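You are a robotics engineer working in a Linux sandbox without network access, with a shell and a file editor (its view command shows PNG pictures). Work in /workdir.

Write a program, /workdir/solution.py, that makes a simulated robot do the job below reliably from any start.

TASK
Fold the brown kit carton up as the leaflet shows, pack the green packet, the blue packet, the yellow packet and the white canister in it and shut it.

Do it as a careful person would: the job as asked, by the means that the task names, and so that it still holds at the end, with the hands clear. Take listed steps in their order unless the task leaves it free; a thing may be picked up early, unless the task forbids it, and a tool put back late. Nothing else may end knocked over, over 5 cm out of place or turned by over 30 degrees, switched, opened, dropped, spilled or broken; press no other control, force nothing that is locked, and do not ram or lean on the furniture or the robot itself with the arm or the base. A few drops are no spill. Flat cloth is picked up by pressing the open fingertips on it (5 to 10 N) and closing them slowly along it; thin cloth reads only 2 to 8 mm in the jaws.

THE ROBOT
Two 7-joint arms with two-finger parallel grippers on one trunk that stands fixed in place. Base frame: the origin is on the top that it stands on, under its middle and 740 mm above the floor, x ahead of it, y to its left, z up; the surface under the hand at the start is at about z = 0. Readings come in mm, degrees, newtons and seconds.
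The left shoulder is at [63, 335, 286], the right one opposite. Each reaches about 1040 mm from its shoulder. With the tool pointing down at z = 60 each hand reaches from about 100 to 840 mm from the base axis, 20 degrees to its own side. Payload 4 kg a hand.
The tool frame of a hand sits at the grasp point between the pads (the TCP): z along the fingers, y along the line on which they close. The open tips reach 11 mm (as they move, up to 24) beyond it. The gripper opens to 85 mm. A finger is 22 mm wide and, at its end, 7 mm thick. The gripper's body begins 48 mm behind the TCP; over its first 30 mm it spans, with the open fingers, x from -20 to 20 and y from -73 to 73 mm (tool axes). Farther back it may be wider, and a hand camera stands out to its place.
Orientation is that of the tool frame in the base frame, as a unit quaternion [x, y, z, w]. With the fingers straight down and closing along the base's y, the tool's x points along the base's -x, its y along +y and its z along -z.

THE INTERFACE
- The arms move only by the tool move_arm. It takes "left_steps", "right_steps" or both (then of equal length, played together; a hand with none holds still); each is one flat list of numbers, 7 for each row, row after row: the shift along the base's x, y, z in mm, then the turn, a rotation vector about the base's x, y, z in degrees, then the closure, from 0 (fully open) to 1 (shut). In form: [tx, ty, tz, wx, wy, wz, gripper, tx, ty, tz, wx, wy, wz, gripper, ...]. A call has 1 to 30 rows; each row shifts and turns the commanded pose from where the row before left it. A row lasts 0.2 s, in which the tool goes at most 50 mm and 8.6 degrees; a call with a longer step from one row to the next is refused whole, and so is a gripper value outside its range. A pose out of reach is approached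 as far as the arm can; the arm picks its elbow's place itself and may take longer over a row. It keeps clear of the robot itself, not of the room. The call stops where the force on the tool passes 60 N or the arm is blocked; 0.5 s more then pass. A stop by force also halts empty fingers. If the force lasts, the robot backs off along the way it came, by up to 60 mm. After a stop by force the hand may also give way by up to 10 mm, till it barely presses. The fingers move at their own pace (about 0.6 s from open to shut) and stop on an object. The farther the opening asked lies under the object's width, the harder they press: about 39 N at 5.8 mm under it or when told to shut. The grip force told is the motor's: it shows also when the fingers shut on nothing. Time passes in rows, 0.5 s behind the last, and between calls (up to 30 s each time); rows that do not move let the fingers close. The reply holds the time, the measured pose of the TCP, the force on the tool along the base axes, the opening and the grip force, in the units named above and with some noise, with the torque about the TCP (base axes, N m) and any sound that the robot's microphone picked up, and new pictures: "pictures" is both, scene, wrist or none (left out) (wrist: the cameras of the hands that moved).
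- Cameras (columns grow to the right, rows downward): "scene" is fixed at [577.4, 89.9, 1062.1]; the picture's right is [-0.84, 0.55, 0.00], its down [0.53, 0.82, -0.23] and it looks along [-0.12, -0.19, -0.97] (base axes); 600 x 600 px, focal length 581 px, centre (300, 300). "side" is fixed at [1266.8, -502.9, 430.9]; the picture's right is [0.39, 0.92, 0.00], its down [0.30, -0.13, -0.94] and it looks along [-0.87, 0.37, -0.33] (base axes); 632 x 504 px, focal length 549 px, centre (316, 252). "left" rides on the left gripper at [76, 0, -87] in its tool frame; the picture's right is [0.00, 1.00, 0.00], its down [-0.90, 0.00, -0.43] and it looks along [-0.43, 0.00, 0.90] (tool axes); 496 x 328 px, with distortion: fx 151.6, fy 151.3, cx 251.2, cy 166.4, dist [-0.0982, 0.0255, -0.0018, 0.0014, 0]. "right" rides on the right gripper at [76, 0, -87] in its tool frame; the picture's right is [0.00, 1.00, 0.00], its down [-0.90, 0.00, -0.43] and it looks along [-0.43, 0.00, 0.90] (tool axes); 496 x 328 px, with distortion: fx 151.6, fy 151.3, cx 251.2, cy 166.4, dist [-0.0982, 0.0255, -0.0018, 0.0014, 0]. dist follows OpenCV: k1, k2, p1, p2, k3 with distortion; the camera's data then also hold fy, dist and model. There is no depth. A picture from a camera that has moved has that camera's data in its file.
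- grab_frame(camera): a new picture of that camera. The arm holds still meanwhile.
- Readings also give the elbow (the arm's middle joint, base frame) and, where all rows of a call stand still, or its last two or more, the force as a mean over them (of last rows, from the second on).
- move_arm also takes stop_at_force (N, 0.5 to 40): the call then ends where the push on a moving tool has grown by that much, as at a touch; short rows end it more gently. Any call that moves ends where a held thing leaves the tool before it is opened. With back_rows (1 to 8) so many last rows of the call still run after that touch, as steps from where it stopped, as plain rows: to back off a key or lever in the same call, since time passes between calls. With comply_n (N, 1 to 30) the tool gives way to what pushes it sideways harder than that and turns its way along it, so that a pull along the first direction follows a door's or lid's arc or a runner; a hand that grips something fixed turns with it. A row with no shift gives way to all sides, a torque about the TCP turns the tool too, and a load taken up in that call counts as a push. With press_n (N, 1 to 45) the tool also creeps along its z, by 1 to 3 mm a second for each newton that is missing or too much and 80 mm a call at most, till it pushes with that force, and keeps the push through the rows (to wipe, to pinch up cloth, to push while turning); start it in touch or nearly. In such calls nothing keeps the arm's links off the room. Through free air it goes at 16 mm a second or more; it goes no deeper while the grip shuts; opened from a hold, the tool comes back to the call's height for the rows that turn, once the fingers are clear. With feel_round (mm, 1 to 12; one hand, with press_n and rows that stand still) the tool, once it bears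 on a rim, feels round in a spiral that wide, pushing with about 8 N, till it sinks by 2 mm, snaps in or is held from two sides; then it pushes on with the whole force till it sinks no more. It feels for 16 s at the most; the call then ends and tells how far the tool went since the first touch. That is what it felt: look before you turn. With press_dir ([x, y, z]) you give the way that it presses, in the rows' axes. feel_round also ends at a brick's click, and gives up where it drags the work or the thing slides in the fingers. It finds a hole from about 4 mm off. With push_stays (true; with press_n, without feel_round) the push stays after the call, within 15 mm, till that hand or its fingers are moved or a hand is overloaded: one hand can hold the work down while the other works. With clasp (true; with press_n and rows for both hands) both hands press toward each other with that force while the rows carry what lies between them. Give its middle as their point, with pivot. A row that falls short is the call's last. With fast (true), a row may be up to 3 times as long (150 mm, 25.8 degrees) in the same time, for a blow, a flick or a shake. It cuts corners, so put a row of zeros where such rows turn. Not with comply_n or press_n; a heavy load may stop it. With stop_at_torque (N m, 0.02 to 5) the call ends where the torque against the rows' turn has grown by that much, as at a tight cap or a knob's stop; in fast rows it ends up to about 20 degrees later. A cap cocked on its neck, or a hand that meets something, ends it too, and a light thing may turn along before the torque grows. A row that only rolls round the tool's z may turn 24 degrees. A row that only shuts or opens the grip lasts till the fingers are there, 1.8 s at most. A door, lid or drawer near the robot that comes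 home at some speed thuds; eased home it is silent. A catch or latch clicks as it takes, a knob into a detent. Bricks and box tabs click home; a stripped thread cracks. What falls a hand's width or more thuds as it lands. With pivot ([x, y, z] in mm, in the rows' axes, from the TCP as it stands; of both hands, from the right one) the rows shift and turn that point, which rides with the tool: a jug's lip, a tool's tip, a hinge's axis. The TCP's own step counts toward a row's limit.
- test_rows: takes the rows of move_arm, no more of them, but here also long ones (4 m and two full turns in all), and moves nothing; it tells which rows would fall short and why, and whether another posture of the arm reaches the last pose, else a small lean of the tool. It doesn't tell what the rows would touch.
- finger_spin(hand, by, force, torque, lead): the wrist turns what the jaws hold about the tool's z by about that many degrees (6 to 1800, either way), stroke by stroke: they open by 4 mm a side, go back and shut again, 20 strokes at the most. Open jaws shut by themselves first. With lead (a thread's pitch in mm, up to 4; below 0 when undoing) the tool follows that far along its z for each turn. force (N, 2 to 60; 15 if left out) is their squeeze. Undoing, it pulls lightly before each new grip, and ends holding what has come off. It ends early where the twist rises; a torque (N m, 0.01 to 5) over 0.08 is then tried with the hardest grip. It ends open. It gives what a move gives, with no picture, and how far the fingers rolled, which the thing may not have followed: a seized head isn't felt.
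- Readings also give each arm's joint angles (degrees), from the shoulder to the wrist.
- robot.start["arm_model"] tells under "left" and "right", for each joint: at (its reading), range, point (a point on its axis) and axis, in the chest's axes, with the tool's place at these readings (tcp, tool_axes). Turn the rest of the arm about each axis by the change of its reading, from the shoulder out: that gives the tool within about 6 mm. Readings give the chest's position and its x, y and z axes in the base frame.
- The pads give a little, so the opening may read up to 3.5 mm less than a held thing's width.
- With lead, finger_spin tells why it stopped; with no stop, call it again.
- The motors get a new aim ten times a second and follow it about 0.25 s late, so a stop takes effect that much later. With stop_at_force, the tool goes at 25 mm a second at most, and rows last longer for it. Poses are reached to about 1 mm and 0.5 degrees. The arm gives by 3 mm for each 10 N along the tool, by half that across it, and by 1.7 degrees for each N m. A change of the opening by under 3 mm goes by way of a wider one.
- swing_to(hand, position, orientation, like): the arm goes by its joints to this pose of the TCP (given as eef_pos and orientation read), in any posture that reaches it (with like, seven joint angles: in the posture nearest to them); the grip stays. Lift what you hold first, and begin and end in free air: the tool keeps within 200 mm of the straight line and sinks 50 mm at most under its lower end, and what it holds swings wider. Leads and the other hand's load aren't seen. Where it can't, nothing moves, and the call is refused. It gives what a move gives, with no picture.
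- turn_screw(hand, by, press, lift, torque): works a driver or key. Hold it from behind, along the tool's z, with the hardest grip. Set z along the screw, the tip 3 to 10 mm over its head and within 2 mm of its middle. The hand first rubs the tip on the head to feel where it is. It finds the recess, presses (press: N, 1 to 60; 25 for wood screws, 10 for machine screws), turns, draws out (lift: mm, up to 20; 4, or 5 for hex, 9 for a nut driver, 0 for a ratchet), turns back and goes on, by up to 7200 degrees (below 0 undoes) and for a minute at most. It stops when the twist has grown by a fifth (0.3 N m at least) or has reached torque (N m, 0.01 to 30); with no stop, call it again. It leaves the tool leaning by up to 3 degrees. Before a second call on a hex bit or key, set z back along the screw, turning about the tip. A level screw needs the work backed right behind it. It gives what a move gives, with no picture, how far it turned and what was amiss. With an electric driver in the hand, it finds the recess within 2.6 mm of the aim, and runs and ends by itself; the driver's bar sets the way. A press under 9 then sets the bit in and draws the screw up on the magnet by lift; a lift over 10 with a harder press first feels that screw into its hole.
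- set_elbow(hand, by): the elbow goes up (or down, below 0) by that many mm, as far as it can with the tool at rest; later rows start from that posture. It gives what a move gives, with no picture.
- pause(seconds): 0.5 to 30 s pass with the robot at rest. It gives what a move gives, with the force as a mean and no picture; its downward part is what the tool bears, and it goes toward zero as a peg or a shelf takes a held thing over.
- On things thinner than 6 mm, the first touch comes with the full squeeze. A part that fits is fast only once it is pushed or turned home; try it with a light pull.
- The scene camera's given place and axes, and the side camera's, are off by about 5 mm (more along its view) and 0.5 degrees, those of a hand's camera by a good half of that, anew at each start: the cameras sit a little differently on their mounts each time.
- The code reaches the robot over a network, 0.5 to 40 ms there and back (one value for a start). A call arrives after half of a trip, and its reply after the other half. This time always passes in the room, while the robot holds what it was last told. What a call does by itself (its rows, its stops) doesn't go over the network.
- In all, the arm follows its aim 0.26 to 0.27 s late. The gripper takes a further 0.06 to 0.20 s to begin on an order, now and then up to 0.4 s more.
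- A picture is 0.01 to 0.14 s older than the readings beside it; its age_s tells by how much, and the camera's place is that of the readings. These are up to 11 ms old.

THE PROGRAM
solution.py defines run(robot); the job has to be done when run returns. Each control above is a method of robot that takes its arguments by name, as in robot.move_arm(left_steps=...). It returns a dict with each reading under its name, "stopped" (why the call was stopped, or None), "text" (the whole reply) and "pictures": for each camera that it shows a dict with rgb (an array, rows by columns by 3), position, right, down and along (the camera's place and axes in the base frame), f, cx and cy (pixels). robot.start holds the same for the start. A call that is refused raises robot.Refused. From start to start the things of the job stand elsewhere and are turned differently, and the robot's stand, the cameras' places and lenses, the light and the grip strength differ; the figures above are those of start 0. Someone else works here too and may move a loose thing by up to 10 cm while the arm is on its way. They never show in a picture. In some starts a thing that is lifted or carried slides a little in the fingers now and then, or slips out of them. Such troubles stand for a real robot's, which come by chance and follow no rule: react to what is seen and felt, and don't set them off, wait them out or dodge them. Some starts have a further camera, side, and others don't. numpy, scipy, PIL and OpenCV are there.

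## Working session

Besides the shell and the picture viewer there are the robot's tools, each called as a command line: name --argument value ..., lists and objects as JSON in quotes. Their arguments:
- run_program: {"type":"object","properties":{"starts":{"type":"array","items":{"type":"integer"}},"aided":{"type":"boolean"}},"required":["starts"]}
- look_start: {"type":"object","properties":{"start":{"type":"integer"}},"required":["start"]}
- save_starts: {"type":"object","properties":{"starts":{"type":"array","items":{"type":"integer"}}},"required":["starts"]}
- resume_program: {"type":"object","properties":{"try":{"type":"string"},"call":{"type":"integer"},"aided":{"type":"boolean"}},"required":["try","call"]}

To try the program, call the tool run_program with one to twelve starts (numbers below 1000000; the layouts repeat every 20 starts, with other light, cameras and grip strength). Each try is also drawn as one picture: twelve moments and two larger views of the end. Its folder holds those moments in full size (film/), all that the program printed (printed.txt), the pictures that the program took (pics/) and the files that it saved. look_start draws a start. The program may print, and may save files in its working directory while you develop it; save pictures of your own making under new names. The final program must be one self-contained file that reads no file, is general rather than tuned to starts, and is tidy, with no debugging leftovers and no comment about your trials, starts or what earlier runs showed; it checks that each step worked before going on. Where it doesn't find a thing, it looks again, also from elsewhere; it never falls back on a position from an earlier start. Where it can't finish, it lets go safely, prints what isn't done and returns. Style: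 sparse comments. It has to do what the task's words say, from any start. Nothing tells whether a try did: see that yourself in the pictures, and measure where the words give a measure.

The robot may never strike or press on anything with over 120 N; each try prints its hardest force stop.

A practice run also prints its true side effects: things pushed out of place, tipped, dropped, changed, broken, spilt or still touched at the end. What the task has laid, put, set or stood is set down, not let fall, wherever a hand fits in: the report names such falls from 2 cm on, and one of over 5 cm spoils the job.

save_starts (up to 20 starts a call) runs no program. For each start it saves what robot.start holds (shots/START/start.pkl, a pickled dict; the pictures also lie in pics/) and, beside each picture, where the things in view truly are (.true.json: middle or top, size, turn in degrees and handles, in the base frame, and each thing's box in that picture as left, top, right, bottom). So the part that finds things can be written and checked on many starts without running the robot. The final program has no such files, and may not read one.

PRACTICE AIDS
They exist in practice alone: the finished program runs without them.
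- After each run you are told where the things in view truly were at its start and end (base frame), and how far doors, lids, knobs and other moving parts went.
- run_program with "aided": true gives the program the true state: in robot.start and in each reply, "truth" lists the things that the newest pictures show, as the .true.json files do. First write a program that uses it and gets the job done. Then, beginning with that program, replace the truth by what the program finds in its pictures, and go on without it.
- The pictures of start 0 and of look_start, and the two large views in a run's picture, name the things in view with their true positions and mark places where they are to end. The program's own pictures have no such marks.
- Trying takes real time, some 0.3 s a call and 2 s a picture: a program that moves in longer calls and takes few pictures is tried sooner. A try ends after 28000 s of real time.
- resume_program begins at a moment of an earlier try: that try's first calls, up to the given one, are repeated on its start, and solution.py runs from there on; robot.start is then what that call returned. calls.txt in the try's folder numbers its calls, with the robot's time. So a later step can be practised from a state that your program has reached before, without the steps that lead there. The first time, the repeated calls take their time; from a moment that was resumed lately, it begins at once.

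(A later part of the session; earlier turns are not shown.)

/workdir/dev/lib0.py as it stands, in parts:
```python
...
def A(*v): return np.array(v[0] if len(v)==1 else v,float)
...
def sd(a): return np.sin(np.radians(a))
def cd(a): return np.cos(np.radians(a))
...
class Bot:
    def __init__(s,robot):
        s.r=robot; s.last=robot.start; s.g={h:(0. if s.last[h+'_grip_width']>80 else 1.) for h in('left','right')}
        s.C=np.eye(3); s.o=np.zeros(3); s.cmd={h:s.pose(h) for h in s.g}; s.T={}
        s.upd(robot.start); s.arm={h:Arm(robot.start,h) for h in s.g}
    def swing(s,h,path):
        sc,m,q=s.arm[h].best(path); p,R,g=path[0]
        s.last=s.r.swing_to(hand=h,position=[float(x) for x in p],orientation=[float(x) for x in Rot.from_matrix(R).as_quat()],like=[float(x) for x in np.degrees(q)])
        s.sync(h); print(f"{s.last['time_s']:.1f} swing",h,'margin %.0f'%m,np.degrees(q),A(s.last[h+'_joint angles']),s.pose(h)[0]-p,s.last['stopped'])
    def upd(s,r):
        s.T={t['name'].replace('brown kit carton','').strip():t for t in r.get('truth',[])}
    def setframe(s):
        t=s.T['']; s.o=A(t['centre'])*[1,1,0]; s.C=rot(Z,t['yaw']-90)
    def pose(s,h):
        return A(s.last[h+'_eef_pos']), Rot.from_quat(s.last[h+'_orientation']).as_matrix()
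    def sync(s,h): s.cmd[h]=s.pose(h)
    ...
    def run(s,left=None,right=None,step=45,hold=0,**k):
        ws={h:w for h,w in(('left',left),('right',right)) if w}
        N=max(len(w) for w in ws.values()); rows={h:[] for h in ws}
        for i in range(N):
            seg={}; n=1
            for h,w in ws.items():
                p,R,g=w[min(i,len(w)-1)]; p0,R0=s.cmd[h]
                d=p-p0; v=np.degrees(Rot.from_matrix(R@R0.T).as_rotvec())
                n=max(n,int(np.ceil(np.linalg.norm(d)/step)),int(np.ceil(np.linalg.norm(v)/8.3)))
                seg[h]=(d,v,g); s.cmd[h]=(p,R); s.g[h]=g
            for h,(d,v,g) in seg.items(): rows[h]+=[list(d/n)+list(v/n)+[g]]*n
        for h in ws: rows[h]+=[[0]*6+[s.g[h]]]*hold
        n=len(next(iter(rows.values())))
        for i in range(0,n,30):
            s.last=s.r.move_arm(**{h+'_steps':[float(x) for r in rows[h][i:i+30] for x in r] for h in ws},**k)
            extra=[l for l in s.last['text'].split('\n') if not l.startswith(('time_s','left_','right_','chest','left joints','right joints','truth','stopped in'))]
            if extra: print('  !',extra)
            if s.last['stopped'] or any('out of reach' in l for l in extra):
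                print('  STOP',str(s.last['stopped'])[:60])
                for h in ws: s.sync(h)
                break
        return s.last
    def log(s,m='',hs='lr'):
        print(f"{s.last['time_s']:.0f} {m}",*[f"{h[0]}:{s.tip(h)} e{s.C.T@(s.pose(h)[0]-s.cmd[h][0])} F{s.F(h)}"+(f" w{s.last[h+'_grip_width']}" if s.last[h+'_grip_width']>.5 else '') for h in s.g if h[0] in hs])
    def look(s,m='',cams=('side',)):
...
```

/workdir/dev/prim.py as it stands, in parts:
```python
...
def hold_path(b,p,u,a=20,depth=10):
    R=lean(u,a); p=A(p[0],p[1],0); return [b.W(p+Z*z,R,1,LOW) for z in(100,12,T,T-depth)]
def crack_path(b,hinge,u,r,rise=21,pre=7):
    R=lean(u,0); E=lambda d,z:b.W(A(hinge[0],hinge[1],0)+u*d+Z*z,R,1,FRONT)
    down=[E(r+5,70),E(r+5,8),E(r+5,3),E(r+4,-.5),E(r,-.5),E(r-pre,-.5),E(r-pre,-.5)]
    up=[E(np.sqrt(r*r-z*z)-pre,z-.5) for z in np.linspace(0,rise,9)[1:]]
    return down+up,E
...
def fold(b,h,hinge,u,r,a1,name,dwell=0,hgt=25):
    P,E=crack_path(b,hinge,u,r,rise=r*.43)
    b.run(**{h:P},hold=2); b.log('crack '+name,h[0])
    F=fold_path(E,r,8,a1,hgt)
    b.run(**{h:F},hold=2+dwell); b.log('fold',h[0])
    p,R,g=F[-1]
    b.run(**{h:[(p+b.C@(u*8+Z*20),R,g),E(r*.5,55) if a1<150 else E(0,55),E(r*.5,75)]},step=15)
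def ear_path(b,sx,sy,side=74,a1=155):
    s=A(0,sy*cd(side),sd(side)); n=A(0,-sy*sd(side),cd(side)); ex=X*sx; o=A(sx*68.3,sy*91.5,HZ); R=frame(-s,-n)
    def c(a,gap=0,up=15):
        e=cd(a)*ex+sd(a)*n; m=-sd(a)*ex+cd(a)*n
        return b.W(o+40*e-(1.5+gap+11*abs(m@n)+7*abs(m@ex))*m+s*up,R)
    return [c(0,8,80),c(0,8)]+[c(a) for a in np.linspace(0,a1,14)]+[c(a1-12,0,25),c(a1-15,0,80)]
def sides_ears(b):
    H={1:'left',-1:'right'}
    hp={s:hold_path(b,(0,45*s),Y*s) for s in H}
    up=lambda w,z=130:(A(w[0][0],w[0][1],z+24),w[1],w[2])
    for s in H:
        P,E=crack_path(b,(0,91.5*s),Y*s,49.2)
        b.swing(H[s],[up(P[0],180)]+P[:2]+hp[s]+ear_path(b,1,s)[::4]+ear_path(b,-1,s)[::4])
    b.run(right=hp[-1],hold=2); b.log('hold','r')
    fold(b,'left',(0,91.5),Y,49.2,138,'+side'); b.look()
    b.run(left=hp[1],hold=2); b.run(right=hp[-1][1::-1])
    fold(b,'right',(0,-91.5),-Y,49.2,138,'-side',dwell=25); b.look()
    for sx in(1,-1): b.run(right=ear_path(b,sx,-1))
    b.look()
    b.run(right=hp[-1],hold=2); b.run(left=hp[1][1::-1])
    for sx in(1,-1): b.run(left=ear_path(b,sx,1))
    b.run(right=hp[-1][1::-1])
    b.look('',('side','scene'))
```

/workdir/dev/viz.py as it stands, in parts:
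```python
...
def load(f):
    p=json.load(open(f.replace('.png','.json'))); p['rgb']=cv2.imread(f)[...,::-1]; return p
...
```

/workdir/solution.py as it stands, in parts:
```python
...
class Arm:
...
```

```bash
cd /workdir; python3 - <<'E'
s=open('dev/lib0.py').read()
s=s.replace("""        s.upd(robot.start); s.arm={h:Arm(robot.start,h) for h in s.g}
""","""        s.upd(robot.start); s.hist=[]; st=robot.start
        if RESUME:
            st=RESUME['start']; k=min(RESUME['hist'],key=lambda k:abs(k['t']-robot.start['time_s']))
            s.cmd,s.g,s.C,s.o=k['cmd'],k['g'],k['C'],k['o']; print('resumed',k['t'],robot.start['time_s'])
            s.hist=[x for x in RESUME['hist'] if x['t']<=k['t']]
        s.st={k:st[k] for k in('arm_model','chest position')}; s.arm={h:Arm(st,h) for h in s.g}
    def note(s):
        s.hist.append(dict(t=s.last['time_s'],cmd=dict(s.cmd),g=dict(s.g),C=s.C,o=s.o)); pickle.dump(dict(start=s.st,hist=s.hist),open('state.pkl','wb'))
    def pause(s,t): s.last=s.r.pause(seconds=t); s.note()
""").replace("""                break
        return s.last""","""                break
        s.note(); return s.last""").replace("""s.sync(h); print(f"{s.last['time_s']:.1f} swing",h,'margin %.0f'%m,np.degrees(q),A(s.last[h+'_joint angles']),s.pose(h)[0]-p,s.last['stopped'])""",
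"""s.cmd[h]=(p,R); s.note(); print(f"{s.last['time_s']:.1f} swing",h,'margin %.0f'%m,np.degrees(q).round(),s.last['stopped'] or '')""")
s=s.replace("""            if extra: print""","""            extra=[l for l in extra if l]
            if extra: print""")
open('dev/lib0.py','w').write(s)
s=open('dev/prim.py').read()
s=s.replace("""    b.run(**{h:F},hold=2+dwell); b.log('fold',h[0])
""","""    b.run(**{h:F},hold=2); b.log('fold',h[0])
    if dwell: b.pause(dwell)
""").replace("138,'+side'); b.look()","141,'+side',8)").replace("138,'-side',dwell=25); b.look()","141,'-side',8); b.look()")
s=s.replace("""    for sx in(1,-1): b.run(right=ear_path(b,sx,-1))
    b.look()
""","""    for sx in(1,-1): P=ear_path(b,sx,-1); b.run(right=P[:-2]); b.pause(3); b.run(right=P[-2:])
""").replace("""    for sx in(1,-1): b.run(left=ear_path(b,sx,1))
""","""    for sx in(1,-1): P=ear_path(b,sx,1); b.run(left=P[:-2]); b.pause(3); b.run(left=P[-2:])
""").replace("side=74,a1=155","side=80,a1=145")
s+='''
def up(w,z=130): return (A(w[0][0],w[0][1],z+24),w[1],w[2])
'''
open('dev/prim.py','w').write(s)
E
cat > dev/build.py <<'E'
import sys,base64
src=''.join(open('dev/'+f+'.py').read()+'\n' for f in('lib0','kin','prim',sys.argv[1]))
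import glob
res="RESUME=None\n"
if len(sys.argv)>2:
    d=glob.glob(f'runs/{int(sys.argv[2]):03d}_*')[0]
    res="import base64\nRESUME=pickle.loads(base64.b64decode(%r))\n"%base64.b64encode(open(d+'/state.pkl','rb').read())
open('solution.py','w').write(src+res)
E
cat > dev/e3.py <<'E'
def run(robot):
    b=Bot(robot); b.setframe(); sides_ears(b); b.setframe()
    b.run(left=[up(b.cmd['left']+(1,),160)],right=[up(b.cmd['right']+(1,),160)])
    hp=hold_path(b,(-25,0),-X)
    P,E=crack_path(b,(71.5,0),X,103.5,rise=36,pre=6)
    b.swing('left',[up(P[0],160)]+P[:2]+[E(-50,60)]); b.swing('right',[up(hp[0],160)]+hp)
    b.run(right=hp,hold=2)
    b.run(left=P,hold=2); b.log('crack'); b.look()
    r=103.5; m=r*sd(8)-1
    b.run(left=[E(r+5,30),E(r+5,1)]); b.look('rel')
    b.run(left=[E(r*cd(8)-4,1)]+[E(r*cd(a)-4*cd(a),r*sd(a)-m) for a in np.arange(11,91,3)],hold=2); b.log('90','l'); b.look()
    for be0,be1 in((0,30),(30,60),(60,90),(90,120)):
        b.run(left=[E(-38*sd(be)-1.5*cd(be),50.8+38*cd(be)) for be in np.arange(be0+10,be1+1,10)],hold=2); b.log(be1,'l'); b.look('',('side','left'))
    b.pause(5)
    b.run(left=[E(-38,70),E(-20,130)],step=15); b.look('rel',('side','left','scene'))
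E
python3 dev/build.py e3
```

```text
(no output)
```

run_program --starts '[18]' --aided true

```text
start 18: the program ran to its end; ended at 154 s after 58 calls; force stops 0; side effects: kit carton is still touched; picture: runs/013_start18/film.png
truly, at the start (base frame, mm): brown kit carton middle [407.0, -48.0, 2.0], turned 129.0 degrees; green packet middle [557.0, -217.0, 9.0], turned 176.0 degrees; brown kit carton inside top [405.0, -49.0, 3.0], turned 129.0 degrees; blue packet middle [603.0, -136.0, 9.0], turned -126.0 degrees; yellow packet middle [189.0, 29.0, 9.0], turned -33.0 degrees; white canister middle [191.0, 183.0, 9.0], turned 89.0 degrees; brown kit carton left back ear middle [405.0, -198.0, 2.0], turned to 0.0 degrees (shut 90.0, open 0.0); brown kit carton left side middle [480.0, -138.0, 2.0], turned to 0.0 degrees (shut 90.0, open 0.0); brown kit carton left lid wing middle [325.0, -249.0, 2.0], turned to 0.0 degrees (shut 90.0, open 0.0); brown kit carton right front ear middle [410.0, 104.0, 2.0], turned to -0.0 degrees (shut 90.0, open 0.0); brown kit carton left front ear middle [555.0, -77.0, 2.0], turned to -0.0 degrees (shut 90.0, open 0.0); brown kit carton back wall middle [332.0, -108.0, 2.0], turned to -0.0 degrees (shut 90.0, open 0.0); brown kit carton inner wall middle [525.0, 48.0, 2.0], turned to -0.0 degrees (shut 90.0, open 0.0); brown kit carton wall top middle [503.0, 30.0, 2.0], turned to -0.0 degrees (shut 90.0, open 0.0); brown kit carton front wall middle [482.0, 13.0, 2.0], turned to -0.0 degrees (shut 90.0, open 0.0); brown kit carton right side middle [334.0, 43.0, 2.0], turned to 0.0 degrees (shut 90.0, open 0.0)
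truly, at the end (base frame, mm): brown kit carton middle [410.0, -49.0, 2.0], turned 129.0 degrees; green packet middle [557.0, -217.0, 9.0], turned 176.0 degrees; brown kit carton inside top [409.0, -50.0, 3.0], turned 129.0 degrees; blue packet middle [603.0, -136.0, 9.0], turned -126.0 degrees; yellow packet middle [189.0, 29.0, 9.0], turned -33.0 degrees; white canister middle [191.0, 183.0, 9.0], turned 89.0 degrees; brown kit carton back wall middle [336.0, -110.0, 2.0], turned to 0.1 degrees (shut 90.0, open 0.0); brown kit carton right side middle [337.0, 41.0, 3.0], turned to 2.8 degrees (shut 90.0, open 0.0); brown kit carton left side middle [483.0, -140.0, 2.0], turned to 0.1 degrees (shut 90.0, open 0.0); brown kit carton front wall middle [485.0, 11.0, 2.0], turned to 0.3 degrees (shut 90.0, open 0.0); brown kit carton right back ear middle [263.0, -20.0, 3.0], turned to 0.0 degrees (shut 90.0, open 0.0); brown kit carton left back ear middle [409.0, -200.0, 2.0], turned to 0.1 degrees (shut 90.0, open 0.0); brown kit carton wall top middle [507.0, 29.0, 2.0], turned to 0.7 degrees (shut 90.0, open 0.0); brown kit carton lid middle [265.0, -167.0, 2.0], turned to -0.1 degrees (shut 90.0, open 0.0); brown kit carton right front ear middle [413.0, 102.0, 3.0], turned to -0.0 degrees (shut 90.0, open 0.0); brown kit carton left front ear middle [559.0, -78.0, 2.0], turned to -0.0 degrees (shut 90.0, open 0.0)
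truly, parts that move: brown kit carton left back ear turns from 90 (shut) to 0 (open) degrees: 0 at the start, 0 to 0.1 on the way, 0.1 at the end; brown kit carton left side turns from 90 (shut) to 0 (open) degrees: 0 at the start, 0 to 0.1 on the way, 0.1 at the end; brown kit carton left lid wing turns from 90 (shut) to 0 (open) degrees: 0 at the start, 0 to 0 on the way, 0 at the end; brown kit carton right front ear turns from 90 (shut) to 0 (open) degrees: -0 at the start, -0 to -0 on the way, -0 at the end; brown kit carton left front ear turns from 90 (shut) to 0 (open) degrees: -0 at the start, -0 to -0 on the way, -0 at the end; brown kit carton back wall turns from 90 (shut) to 0 (open) degrees: -0 at the start, -0 to 0.1 on the way, 0.1 at the end; brown kit carton inner wall turns from 90 (shut) to 0 (open) degrees: -0 at the start, -1.4 to 8.7 on the way, -1.4 at the end; brown kit carton wall top turns from 90 (shut) to 0 (open) degrees: -0 at the start, -0 to 9.8 on the way, 0.7 at the end
15.8 swing left margin 18 [  85.   17.   50.  113.  -16.   57. -157.] 
27.3 swing right margin 24 [ 20.  28.   0.  90.   0.  62. -71.] 
30 hold r:[ -0.2 -34.3   6.1] e[-0.2  0.3  9.2] F[-2.7 -0.3 19.5]
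34 crack +side l:[ -0.7 146.6  18. ] e[-0.7  6.2 -2.7] F[ 1.4  9.8 -1. ]
  STOP stopped in row 3 (left hand): the held thing left the tool; 
35 fold l:[ -0.8 156.3  12.8] e[0. 0. 0.] F[-0.8  0.3 -0.4]
55 crack -side r:[   0.9 -142.4   29.6] e[ 0.7 -2.5  8.9] F[-0.8  0.5  0.6]
60 fold r:[  0.7 -75.2  34.4] e[ 0.6 -1.9  9.2] F[ 0.3 -0.5  0.1]
LOOK  [ 0.3 -2.8  2. ] 129.0 0 rs=3
LOOK  [ 1.1 -3.4  2. ] 129.0 0 rs=3
119.2 swing left margin 49 [ 27.  40.   0.  72.   0.  68. -66.] 
124.2 swing right margin 15 [  79.   17.   50.  123.  -32.   30. -148.] 
131 crack l:[178.1   0.9  36.3] e[4.3 1.  0.8] F[5.6 0.7 1.5] r:[-16.4   0.6   6.1] e[-1.8  0.7  9.2] F[-5.1 -0.5 19.4]
LOOK  [0. 0. 2.] 129.0 0 fw=12 iw=9 rs=3 wt=10
LOOK rel [0. 0. 2.] 129.0 0 rs=3
139 90 l:[84.   1.  90.5] e[-0.3  1.   0.4] F[-0.  -1.3  0. ]
LOOK  [0. 0. 2.] 129.0 0 iw=-1 rs=3 wt=1
141 30 l:[63.2 -0.3 82.9] e[ 1.  -0.3 -0.8] F[-0.   0.1  0.3]
LOOK  [0. 0. 2.] 129.0 0 iw=-1 rs=3 wt=1
142 60 l:[49.1  0.7 69.1] e[ 0.2  0.7 -0.7] F[ 0.7 -1.2 -0.6]
LOOK  [0.6 0.8 2. ] 129.0 0 iw=-1 rs=3 wt=1
144 90 l:[44.   0.6 50.9] e[-0.5  0.6  0.1] F[0.3 0.7 0.2]
LOOK  [0.6 0.8 2. ] 129.0 0 iw=-1 rs=3 wt=1
146 120 l:[51.   0.2 31.7] e[ 0.7  0.2 -0.1] F[-0.2 -0.2  0.2]
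LOOK  [0.6 0.8 2. ] 129.0 0 iw=-1 rs=3 wt=1
LOOK rel [0.6 0.8 2. ] 129.0 0 rs=3 wt=1
```

```bash
cd /workdir; ls; ls dev tries 2>/dev/null; cat dev/lib0.py; cat dev/kin.py
```

```text
dev
pics
runs
shots
solution.py
start0
tmp
dev:
build.py
e1.py
e2.py
e3.py
kin.py
lib0.py
prim.py
viz.py
import numpy as np, cv2, pickle
from scipy.spatial.transform import Rotation as Rot
np.set_printoptions(precision=1,suppress=True,linewidth=200)
def A(*v): return np.array(v[0] if len(v)==1 else v,float)
def unit(v):
    v=np.asarray(v,float); return v/np.linalg.norm(v)
def frame(z,x):
    z=unit(z); x=np.asarray(x,float); x=unit(x-z*(x@z)); return np.column_stack([x,np.cross(z,x),z])
def rot(ax,deg): return Rot.from_rotvec(unit(ax)*np.radians(deg)).as_matrix()
def sd(a): return np.sin(np.radians(a))
def cd(a): return np.cos(np.radians(a))
X,Y,Z=np.eye(3)
def reach(g):
    y=37-42.7*g; return 11+np.sqrt(57.5**2-y*y)-44
class Bot:
    def __init__(s,robot):
        s.r=robot; s.last=robot.start; s.g={h:(0. if s.last[h+'_grip_width']>80 else 1.) for h in('left','right')}
        s.C=np.eye(3); s.o=np.zeros(3); s.cmd={h:s.pose(h) for h in s.g}; s.T={}
        s.upd(robot.start); s.hist=[]; st=robot.start
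        if RESUME:
            st=RESUME['start']; k=min(RESUME['hist'],key=lambda k:abs(k['t']-robot.start['time_s']))
            s.cmd,s.g,s.C,s.o=k['cmd'],k['g'],k['C'],k['o']; print('resumed',k['t'],robot.start['time_s'])
            s.hist=[x for x in RESUME['hist'] if x['t']<=k['t']]
        s.st={k:st[k] for k in('arm_model','chest position')}; s.arm={h:Arm(st,h) for h in s.g}
    def note(s):
        s.hist.append(dict(t=s.last['time_s'],cmd=dict(s.cmd),g=dict(s.g),C=s.C,o=s.o)); pickle.dump(dict(start=s.st,hist=s.hist),open('state.pkl','wb'))
    def pause(s,t): s.last=s.r.pause(seconds=t); s.note()
    def swing(s,h,path):
        sc,m,q=s.arm[h].best(path); p,R,g=path[0]
        s.last=s.r.swing_to(hand=h,position=[float(x) for x in p],orientation=[float(x) for x in Rot.from_matrix(R).as_quat()],like=[float(x) for x in np.degrees(q)])
        s.cmd[h]=(p,R); s.note(); print(f"{s.last['time_s']:.1f} swing",h,'margin %.0f'%m,np.degrees(q).round(),s.last['stopped'] or '')
    def upd(s,r):
        s.T={t['name'].replace('brown kit carton','').strip():t for t in r.get('truth',[])}
    def setframe(s):
        t=s.T['']; s.o=A(t['centre'])*[1,1,0]; s.C=rot(Z,t['yaw']-90)
    def pose(s,h):
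        return A(s.last[h+'_eef_pos']), Rot.from_quat(s.last[h+'_orientation']).as_matrix()
    def sync(s,h): s.cmd[h]=s.pose(h)
    def tip(s,h):
        p,R=s.pose(h); return s.C.T@(p+R[:,2]*24-s.o)
    def F(s,h): return s.C.T@A(s.last[h+'_force'])
    def W(s,p,R,g=1,off=None):
        R=s.C@R; off=A(0,0,24) if off is None else A(off)
        return (s.o+s.C@A(p)-R@off,R,g)
    def run(s,left=None,right=None,step=45,hold=0,**k):
        ws={h:w for h,w in(('left',left),('right',right)) if w}
        N=max(len(w) for w in ws.values()); rows={h:[] for h in ws}
        for i in range(N):
            seg={}; n=1
            for h,w in ws.items():
                p,R,g=w[min(i,len(w)-1)]; p0,R0=s.cmd[h]
                d=p-p0; v=np.degrees(Rot.from_matrix(R@R0.T).as_rotvec())
                n=max(n,int(np.ceil(np.linalg.norm(d)/step)),int(np.ceil(np.linalg.norm(v)/8.3)))
                seg[h]=(d,v,g); s.cmd[h]=(p,R); s.g[h]=g
            for h,(d,v,g) in seg.items(): rows[h]+=[list(d/n)+list(v/n)+[g]]*n
        for h in ws: rows[h]+=[[0]*6+[s.g[h]]]*hold
        n=len(next(iter(rows.values())))
        for i in range(0,n,30):
            s.last=s.r.move_arm(**{h+'_steps':[float(x) for r in rows[h][i:i+30] for x in r] for h in ws},**k)
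            extra=[l for l in s.last['text'].split('\n') if not l.startswith(('time_s','left_','right_','chest','left joints','right joints','truth','stopped in'))]
            extra=[l for l in extra if l]
            if extra: print('  !',extra)
            if s.last['stopped'] or any('out of reach' in l for l in extra):
                print('  STOP',str(s.last['stopped'])[:60])
                for h in ws: s.sync(h)
                break
        s.note(); return s.last
    def log(s,m='',hs='lr'):
        print(f"{s.last['time_s']:.0f} {m}",*[f"{h[0]}:{s.tip(h)} e{s.C.T@(s.pose(h)[0]-s.cmd[h][0])} F{s.F(h)}"+(f" w{s.last[h+'_grip_width']}" if s.last[h+'_grip_width']>.5 else '') for h in s.g if h[0] in hs])
    def look(s,m='',cams=('side',)):
        T={}
        for cam in cams:
            r=s.r.grab_frame(camera=cam); s.upd(r); T.update(s.T)
        s.T=T
        ab=lambda n:''.join(w[0] for w in n.split()) if ' ' in n else n
        c=T.get('')
        print(f"LOOK {m}",*((s.C.T@(A(c['centre'])-s.o),c['yaw'],c['tilt']) if c else ()),' '.join(f"{ab(n)}={t['now']:.0f}" for n,t in sorted(T.items()) if 'now' in t and abs(t['now'])>.5))
def axis_rot(a, t):
    x, y, z = a
    c, s = np.cos(t), np.sin(t)
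    k = 1 - c
    return np.array([[c + x * x * k, x * y * k - z * s, x * z * k + y * s],
                     [x * y * k + z * s, c + y * y * k, y * z * k - x * s],
                     [x * z * k - y * s, y * z * k + x * s, c + z * z * k]])


def rotvec(R):
    v = np.array([R[2, 1] - R[1, 2], R[0, 2] - R[2, 0], R[1, 0] - R[0, 1]]) / 2
    s, c = np.linalg.norm(v), (np.trace(R) - 1) / 2
    if s < 1e-6:
        return v if c > 0 else Rot.from_matrix(R).as_rotvec()
    return v / s * np.arctan2(s, c)


class Arm:
    def __init__(self, start, hand):
        m = start['arm_model'][hand]
        chest = A(start['chest position'])
        self.at = np.radians(m['at'])
        self.lo, self.hi = np.radians(m['range']).T
        self.points = A(m['point']) + chest
        self.axes = A([unit(a) for a in m['axis']])
        self.tcp = A(m['tcp']) + chest
        self.tool = Rot.from_matrix(A(m['tool_axes']).T).as_matrix()
        self.side = 1 if hand == 'left' else -1

    def fk(self, q):
        R, t = np.eye(3), np.zeros(3)
        pts, axes = np.empty((7, 3)), np.empty((7, 3))
        for i in range(7):
            pts[i], axes[i] = R @ self.points[i] + t, R @ self.axes[i]
            R = R @ axis_rot(self.axes[i], q[i] - self.at[i])
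            t = pts[i] - R @ self.points[i]
        return R @ self.tcp + t, R @ self.tool, pts, axes

    def ik(self, p, R, q, fix=None):
        q = q.copy()
        for _ in range(40):
            pp, RR, pts, axes = self.fk(q)
            e = np.r_[(p - pp) / 300, rotvec(R @ RR.T)]
            err = np.linalg.norm(e)
            if err < 1e-3:
                return q
            J = np.vstack([np.cross(axes, pp - pts).T / 300, axes.T])
            if fix is not None:
                J[:, fix] = 0
            dq = J.T @ np.linalg.solve(J @ J.T + 1e-3 * np.eye(6), e)
            q += dq * min(1, 0.5 / np.abs(dq).max())
        return None

    def postures(self, p, R, swivels=(0, -25, 25, -50, 50, -75, 75)):
        w = p - 310 * R[:, 2] - self.points[1]
        az = np.arctan2(w[1], w[0])
        for sw in np.radians(swivels):
            q = A(-self.side * az + sw * 0.6, 0.5, sw, 1.6, 0, 1.1, 0)
            Rq = self.fk(q)[1]
            q[6] = self.side * np.arctan2(Rq[:, 1] @ R[:, 0], Rq[:, 0] @ R[:, 0])
            q = self.ik(p, R, q, fix=2)
            if q is not None:
                yield (q + np.pi) % (2 * np.pi) - np.pi

    def margin(self, q):
        return np.degrees(np.minimum(q - self.lo, self.hi - q).min())

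    def follow(self, q, path):
        out = []
        for p, R, *_ in path:
            q = self.ik(p, R, q)
            if q is None:
                return None
            out.append(q)
        return out

    def best(self, path):
        found = []
        for q in self.postures(*path[0][:2]):
            qs = self.follow(q, path)
            if qs:
                m = min(self.margin(x) for x in qs)
                found.append((min(m, 25) - 0.1 * abs(np.degrees(q[2])), m, q))
        return max(found, key=lambda f: f[0]) if found else None
```

```bash
cd /workdir; cat dev/prim.py; cat dev/e3.py; cat dev/build.py; cat dev/viz.py; cat tmp/mont.py
```

```text
T=3.1; HZ=1.6
def lean(u,a,x=None):
    u=unit(u); return frame(-Z*cd(a)-u*sd(a),u if x is None else x)
LOW=[11,0,24]; FRONT=[-11,0,24]
def hold_path(b,p,u,a=20,depth=10):
    R=lean(u,a); p=A(p[0],p[1],0); return [b.W(p+Z*z,R,1,LOW) for z in(100,12,T,T-depth)]
def crack_path(b,hinge,u,r,rise=21,pre=7):
    R=lean(u,0); E=lambda d,z:b.W(A(hinge[0],hinge[1],0)+u*d+Z*z,R,1,FRONT)
    down=[E(r+5,70),E(r+5,8),E(r+5,3),E(r+4,-.5),E(r,-.5),E(r-pre,-.5),E(r-pre,-.5)]
    up=[E(np.sqrt(r*r-z*z)-pre,z-.5) for z in np.linspace(0,rise,9)[1:]]
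    return down+up,E
def fold_path(E,r,a0,a1,h=25,pre=5):
    m=r*sd(a0)-1
    p=[E(r+5,r*sd(a0)+8),E(r+5,1),E(r*cd(a0)-pre,1)]
    p+=[E(r*cd(a)-pre*cd(a),r*sd(a)-m) for a in np.arange(a0+4,62,5)]
    z0=r*sd(60)-m
    for a in np.arange(70,a1+9.9,10):
        a=min(a,a1); z=min(z0,z0+(h-z0)*(a-60)/40) if a<100 else h
        if a<=90: d=r*cd(a)+1.5-2
        else:
            rr=min((z-HZ)/sd(a),r-10); z=HZ+rr*sd(a)-1.5*cd(a); d=rr*cd(a)+1.5*sd(a)-2*sd(a); z+=1.2*cd(a)
        p.append(E(d,z))
    return p
def fold(b,h,hinge,u,r,a1,name,dwell=0,hgt=25):
    P,E=crack_path(b,hinge,u,r,rise=r*.43)
    b.run(**{h:P},hold=2); b.log('crack '+name,h[0])
    F=fold_path(E,r,8,a1,hgt)
    b.run(**{h:F},hold=2); b.log('fold',h[0])
    if dwell: b.pause(dwell)
    p,R,g=F[-1]
    b.run(**{h:[(p+b.C@(u*8+Z*20),R,g),E(r*.5,55) if a1<150 else E(0,55),E(r*.5,75)]},step=15)
def ear_path(b,sx,sy,side=80,a1=145):
    s=A(0,sy*cd(side),sd(side)); n=A(0,-sy*sd(side),cd(side)); ex=X*sx; o=A(sx*68.3,sy*91.5,HZ); R=frame(-s,-n)
    def c(a,gap=0,up=15):
        e=cd(a)*ex+sd(a)*n; m=-sd(a)*ex+cd(a)*n
        return b.W(o+40*e-(1.5+gap+11*abs(m@n)+7*abs(m@ex))*m+s*up,R)
    return [c(0,8,80),c(0,8)]+[c(a) for a in np.linspace(0,a1,14)]+[c(a1-12,0,25),c(a1-15,0,80)]
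def sides_ears(b):
    H={1:'left',-1:'right'}
    hp={s:hold_path(b,(0,45*s),Y*s) for s in H}
    up=lambda w,z=130:(A(w[0][0],w[0][1],z+24),w[1],w[2])
    for s in H:
        P,E=crack_path(b,(0,91.5*s),Y*s,49.2)
        b.swing(H[s],[up(P[0],180)]+P[:2]+hp[s]+ear_path(b,1,s)[::4]+ear_path(b,-1,s)[::4])
    b.run(right=hp[-1],hold=2); b.log('hold','r')
    fold(b,'left',(0,91.5),Y,49.2,141,'+side',8)
    b.run(left=hp[1],hold=2); b.run(right=hp[-1][1::-1])
    fold(b,'right',(0,-91.5),-Y,49.2,141,'-side',8); b.look()
    for sx in(1,-1): P=ear_path(b,sx,-1); b.run(right=P[:-2]); b.pause(3); b.run(right=P[-2:])
    b.run(right=hp[-1],hold=2); b.run(left=hp[1][1::-1])
    for sx in(1,-1): P=ear_path(b,sx,1); b.run(left=P[:-2]); b.pause(3); b.run(left=P[-2:])
    b.run(right=hp[-1][1::-1])
    b.look('',('side','scene'))

def up(w,z=130): return (A(w[0][0],w[0][1],z+24),w[1],w[2])
def run(robot):
    b=Bot(robot); b.setframe(); sides_ears(b); b.setframe()
    b.run(left=[up(b.cmd['left']+(1,),160)],right=[up(b.cmd['right']+(1,),160)])
    hp=hold_path(b,(-25,0),-X)
    P,E=crack_path(b,(71.5,0),X,103.5,rise=36,pre=6)
    b.swing('left',[up(P[0],160)]+P[:2]+[E(-50,60)]); b.swing('right',[up(hp[0],160)]+hp)
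    b.run(right=hp,hold=2)
    b.run(left=P,hold=2); b.log('crack'); b.look()
    r=103.5; m=r*sd(8)-1
    b.run(left=[E(r+5,30),E(r+5,1)]); b.look('rel')
    b.run(left=[E(r*cd(8)-4,1)]+[E(r*cd(a)-4*cd(a),r*sd(a)-m) for a in np.arange(11,91,3)],hold=2); b.log('90','l'); b.look()
    for be0,be1 in((0,30),(30,60),(60,90),(90,120)):
        b.run(left=[E(-38*sd(be)-1.5*cd(be),50.8+38*cd(be)) for be in np.arange(be0+10,be1+1,10)],hold=2); b.log(be1,'l'); b.look('',('side','left'))
    b.pause(5)
    b.run(left=[E(-38,70),E(-20,130)],step=15); b.look('rel',('side','left','scene'))
import sys,base64
src=''.join(open('dev/'+f+'.py').read()+'\n' for f in('lib0','kin','prim',sys.argv[1]))
import glob
res="RESUME=None\n"
if len(sys.argv)>2:
    d=glob.glob(f'runs/{int(sys.argv[2]):03d}_*')[0]
    res="import base64\nRESUME=pickle.loads(base64.b64decode(%r))\n"%base64.b64encode(open(d+'/state.pkl','rb').read())
open('solution.py','w').write(src+res)
import numpy as np, cv2, pickle, json
A=np.array
def proj(p,P):
    P=np.asarray(P,float); d=P-A(p['position']); z=d@A(p['along']); zz=np.maximum(z,1e-6)
    x=d@A(p['right'])/zz; y=d@A(p['down'])/zz
    ok=z>1
    if 'dist' in p:
        k1,k2,p1,p2,k3=p['dist']; r2=x*x+y*y; ok=ok&(r2<6); r2=np.minimum(r2,6); s=1+k1*r2+k2*r2*r2+k3*r2**3
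        x,y=x*s+2*p1*x*y+p2*(r2+2*x*x), y*s+p1*(r2+2*y*y)+2*p2*x*y
    return np.stack([np.where(ok,p['f']*x+p['cx'],-1e4),np.where(ok,p.get('fy',p['f'])*y+p['cy'],-1e4)],-1)
def rect(p,o,ex,ey,xr,yr,s):
    X,Y=np.meshgrid(np.arange(xr[0],xr[1],1/s),np.arange(yr[1],yr[0],-1/s))
    uv=proj(p,A(o)+X[...,None]*A(ex)+Y[...,None]*A(ey)).astype(np.float32)
    return cv2.remap(np.ascontiguousarray(p['rgb'][...,::-1]),uv[...,0]-.5*0,uv[...,1],cv2.INTER_CUBIC)
def load(f):
    p=json.load(open(f.replace('.png','.json'))); p['rgb']=cv2.imread(f)[...,::-1]; return p
def grid(im,xr,yr,s,st=10):
    im=im.copy()
    for x in range(int(np.ceil(xr[0]/st)*st),xr[1],st):
        u=int((x-xr[0])*s)
        for y in range(int(np.ceil(yr[0]/st)*st),yr[1],st):
            v=int((yr[1]-y)*s); cv2.circle(im,(u,v),2 if x%50==0 and y%50==0 else 0,(255,0,0),-1)
        if x%(2*st)==0: cv2.putText(im,str(x),(u-10,12),0,.35,(0,255,255),1)
    for y in range(int(np.ceil(yr[0]/st)*st),yr[1],st):
        if y%(2*st)==0: cv2.putText(im,str(y),(0,int((yr[1]-y)*s)+4),0,.35,(0,255,255),1)
    return im
import cv2,numpy as np,sys
def mont(files,out,cols,scale=1.0,labels=None):
    ims=[cv2.imread(f) if isinstance(f,str) else f for f in files]
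    ims=[cv2.resize(i,None,fx=scale,fy=scale,interpolation=cv2.INTER_AREA if scale<1 else cv2.INTER_CUBIC) for i in ims]
    h=max(i.shape[0] for i in ims);w=max(i.shape[1] for i in ims)
    rows=(len(ims)+cols-1)//cols
    M=np.zeros((rows*h,cols*w,3),np.uint8)
    for k,i in enumerate(ims):
        r,c=divmod(k,cols); M[r*h:r*h+i.shape[0],c*w:c*w+i.shape[1]]=i
        cv2.putText(M,str(labels[k] if labels else k),(c*w+3,r*h+15),0,0.5,(0,255,255),1)
    cv2.imwrite(out,M)
if __name__=='__main__':
    mont(sys.argv[4:],sys.argv[1],int(sys.argv[2]),float(sys.argv[3]))
```

View /workdir/start0/pics/000_scene.png

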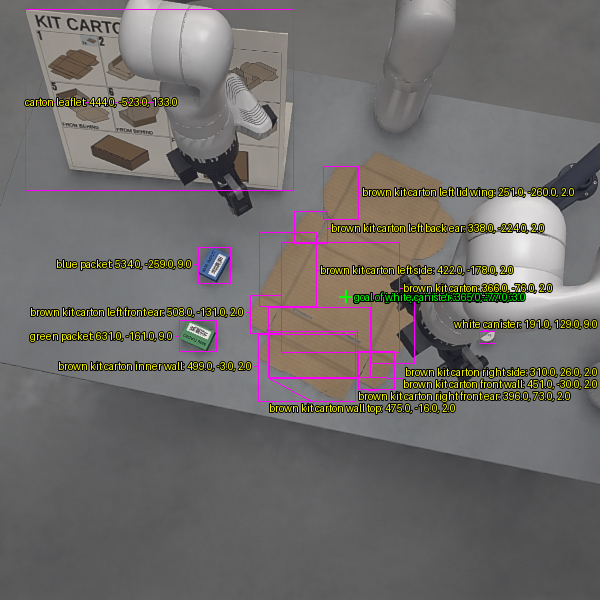

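```bash
cd /workdir; ls runs; ls runs/013*/ runs/013*/pics | head -40; cat runs/013*/printed.txt | tail -40; ls tmp; cat shots/18/pics/000_scene.true.json | python3 -c "
import json,sys
d=json.load(sys.stdin)
for t in (d if isinstance(d,list) else d.get('things',d)): print(t)
"
```

```text
002_start0
003_start5
004_start12
005_start12
006_start12
007_start12
008_start12
009_start12
010_start12
011_start12
012_start18
013_start18
runs/013_start18/:
calls.txt
film
film.png
pics
printed.txt
solution.py
state.pkl

runs/013_start18/pics:
000_left.json
000_left.png
000_right.json
000_right.png
000_scene.json
000_scene.png
000_side.json
000_side.png
022_side.json
022_side.png
044_side.json
044_side.png
045_scene.json
045_scene.png
053_side.json
053_side.png
055_side.json
055_side.png
058_side.json
058_side.png
060_side.json
060_side.png
061_left.json
061_left.png
063_side.json
063_side.png
064_left.json
064_left.png
066_side.json
066_side.png
15.8 swing left margin 18 [  85.   17.   50.  113.  -16.   57. -157.] 
27.3 swing right margin 24 [ 20.  28.   0.  90.   0.  62. -71.] 
30 hold r:[ -0.2 -34.3   6.1] e[-0.2  0.3  9.2] F[-2.7 -0.3 19.5]
34 crack +side l:[ -0.7 146.6  18. ] e[-0.7  6.2 -2.7] F[ 1.4  9.8 -1. ]
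  STOP stopped in row 3 (left hand): the held thing left the tool; 
35 fold l:[ -0.8 156.3  12.8] e[0. 0. 0.] F[-0.8  0.3 -0.4]
55 crack -side r:[   0.9 -142.4   29.6] e[ 0.7 -2.5  8.9] F[-0.8  0.5  0.6]
60 fold r:[  0.7 -75.2  34.4] e[ 0.6 -1.9  9.2] F[ 0.3 -0.5  0.1]
LOOK  [ 0.3 -2.8  2. ] 129.0 0 rs=3
LOOK  [ 1.1 -3.4  2. ] 129.0 0 rs=3
119.2 swing left margin 49 [ 27.  40.   0.  72.   0.  68. -66.] 
124.2 swing right margin 15 [  79.   17.   50.  123.  -32.   30. -148.] 
131 crack l:[178.1   0.9  36.3] e[4.3 1.  0.8] F[5.6 0.7 1.5] r:[-16.4   0.6   6.1] e[-1.8  0.7  9.2] F[-5.1 -0.5 19.4]
LOOK  [0. 0. 2.] 129.0 0 fw=12 iw=9 rs=3 wt=10
LOOK rel [0. 0. 2.] 129.0 0 rs=3
139 90 l:[84.   1.  90.5] e[-0.3  1.   0.4] F[-0.  -1.3  0. ]
LOOK  [0. 0. 2.] 129.0 0 iw=-1 rs=3 wt=1
141 30 l:[63.2 -0.3 82.9] e[ 1.  -0.3 -0.8] F[-0.   0.1  0.3]
LOOK  [0. 0. 2.] 129.0 0 iw=-1 rs=3 wt=1
142 60 l:[49.1  0.7 69.1] e[ 0.2  0.7 -0.7] F[ 0.7 -1.2 -0.6]
LOOK  [0.6 0.8 2. ] 129.0 0 iw=-1 rs=3 wt=1
144 90 l:[44.   0.6 50.9] e[-0.5  0.6  0.1] F[0.3 0.7 0.2]
LOOK  [0.6 0.8 2. ] 129.0 0 iw=-1 rs=3 wt=1
146 120 l:[51.   0.2 31.7] e[ 0.7  0.2 -0.1] F[-0.2 -0.2  0.2]
LOOK  [0.6 0.8 2. ] 129.0 0 iw=-1 rs=3 wt=1
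LOOK rel [0.6 0.8 2. ] 129.0 0 rs=3 wt=1
m.png
mont.py
{'name': 'brown kit carton', 'centre': [407.0, -48.0, 2.0], 'size': [183.0, 143.0, 3.0], 'yaw': 129.0, 'tilt': 0, 'foot_top_z': [0.0, 3.0], 'box': [224, 301, 321, 406]}
{'name': 'green packet', 'centre': [557.0, -217.0, 9.0], 'size': [54.0, 38.0, 18.0], 'yaw': 176.0, 'tilt': 0, 'foot_top_z': [0.0, 18.0], 'box': [304, 246, 327, 267]}
{'name': 'brown kit carton inside', 'top': [405.0, -49.0, 3.0], 'size': [156.0, 106.0], 'yaw': 129.0}
{'name': 'blue packet', 'centre': [603.0, -136.0, 9.0], 'size': [54.0, 38.0, 18.0], 'yaw': -126.0, 'tilt': 0, 'foot_top_z': [0.0, 18.0], 'box': [261, 245, 289, 268]}
{'name': 'yellow packet', 'centre': [189.0, 29.0, 9.0], 'size': [45.0, 30.0, 18.0], 'yaw': -33.0, 'tilt': 0, 'foot_top_z': [0.0, 18.0], 'box': [270, 449, 288, 474]}
{'name': 'white canister', 'centre': [191.0, 183.0, 9.0], 'size': [30.0, 30.0, 18.0], 'yaw': 89.0, 'tilt': 0, 'foot_top_z': [0.0, 18.0], 'box': [203, 482, 219, 499]}
{'name': 'brown kit carton left back ear', 'centre': [405.0, -198.0, 2.0], 'handles': [[383.0, -203.0, 2.0]], 'moves': 'turns', 'axis': [-0.63, 0.78, 0.0], 'pivot': [427.0, -181.0, 2.0], 'now': 0.0, 'shut_open': [90.0, 0.0], 'box': [320, 312, 350, 341]}
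{'name': 'brown kit carton left side', 'centre': [480.0, -138.0, 2.0], 'moves': 'turns', 'axis': [-0.78, -0.63, 0.0], 'pivot': [464.0, -119.0, 2.0], 'now': 0.0, 'shut_open': [90.0, 0.0], 'box': [265, 283, 330, 331]}
{'name': 'brown kit carton left lid wing', 'centre': [325.0, -249.0, 2.0], 'handles': [[325.0, -268.0, 2.0]], 'moves': 'turns', 'axis': [-0.78, -0.63, 0.0], 'pivot': [316.0, -233.0, 2.0], 'now': 0.0, 'shut_open': [90.0, 0.0], 'box': [342, 338, 393, 370]}
{'name': 'brown kit carton right front ear', 'centre': [410.0, 104.0, 2.0], 'handles': [[430.0, 115.0, 2.0]], 'moves': 'turns', 'axis': [0.63, -0.78, 0.0], 'pivot': [386.0, 86.0, 2.0], 'now': -0.0, 'shut_open': [90.0, 0.0], 'box': [193, 364, 224, 395]}
{'name': 'brown kit carton left front ear', 'centre': [555.0, -77.0, 2.0], 'handles': [[567.0, -55.0, 2.0]], 'moves': 'turns', 'axis': [0.63, -0.78, 0.0], 'pivot': [533.0, -96.0, 2.0], 'now': -0.0, 'shut_open': [90.0, 0.0], 'box': [242, 275, 275, 301]}
{'name': 'brown kit carton back wall', 'centre': [332.0, -108.0, 2.0], 'moves': 'turns', 'axis': [-0.63, 0.78, 0.0], 'pivot': [351.0, -93.0, 2.0], 'now': -0.0, 'shut_open': [90.0, 0.0], 'box': [282, 332, 341, 417]}
{'name': 'brown kit carton inner wall', 'centre': [525.0, 48.0, 2.0], 'handles': [[537.0, 58.0, 2.0]], 'moves': 'turns', 'axis': [0.63, -0.78, 0.0], 'pivot': [506.0, 32.0, 2.0], 'now': -0.0, 'shut_open': [90.0, 0.0], 'box': [184, 282, 241, 361]}
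{'name': 'brown kit carton wall top', 'centre': [503.0, 30.0, 2.0], 'moves': 'turns', 'axis': [0.63, -0.78, 0.0], 'pivot': [500.0, 28.0, 2.0], 'now': -0.0, 'shut_open': [90.0, 0.0], 'box': [202, 291, 243, 363]}
{'name': 'brown kit carton front wall', 'centre': [482.0, 13.0, 2.0], 'moves': 'turns', 'axis': [0.63, -0.78, 0.0], 'pivot': [462.0, -3.0, 2.0], 'now': -0.0, 'shut_open': [90.0, 0.0], 'box': [204, 290, 264, 375]}
{'name': 'brown kit carton right side', 'centre': [334.0, 43.0, 2.0], 'moves': 'turns', 'axis': [0.78, 0.63, 0.0], 'pivot': [349.0, 24.0, 2.0], 'now': 0.0, 'shut_open': [90.0, 0.0], 'box': [214, 376, 280, 426]}
```

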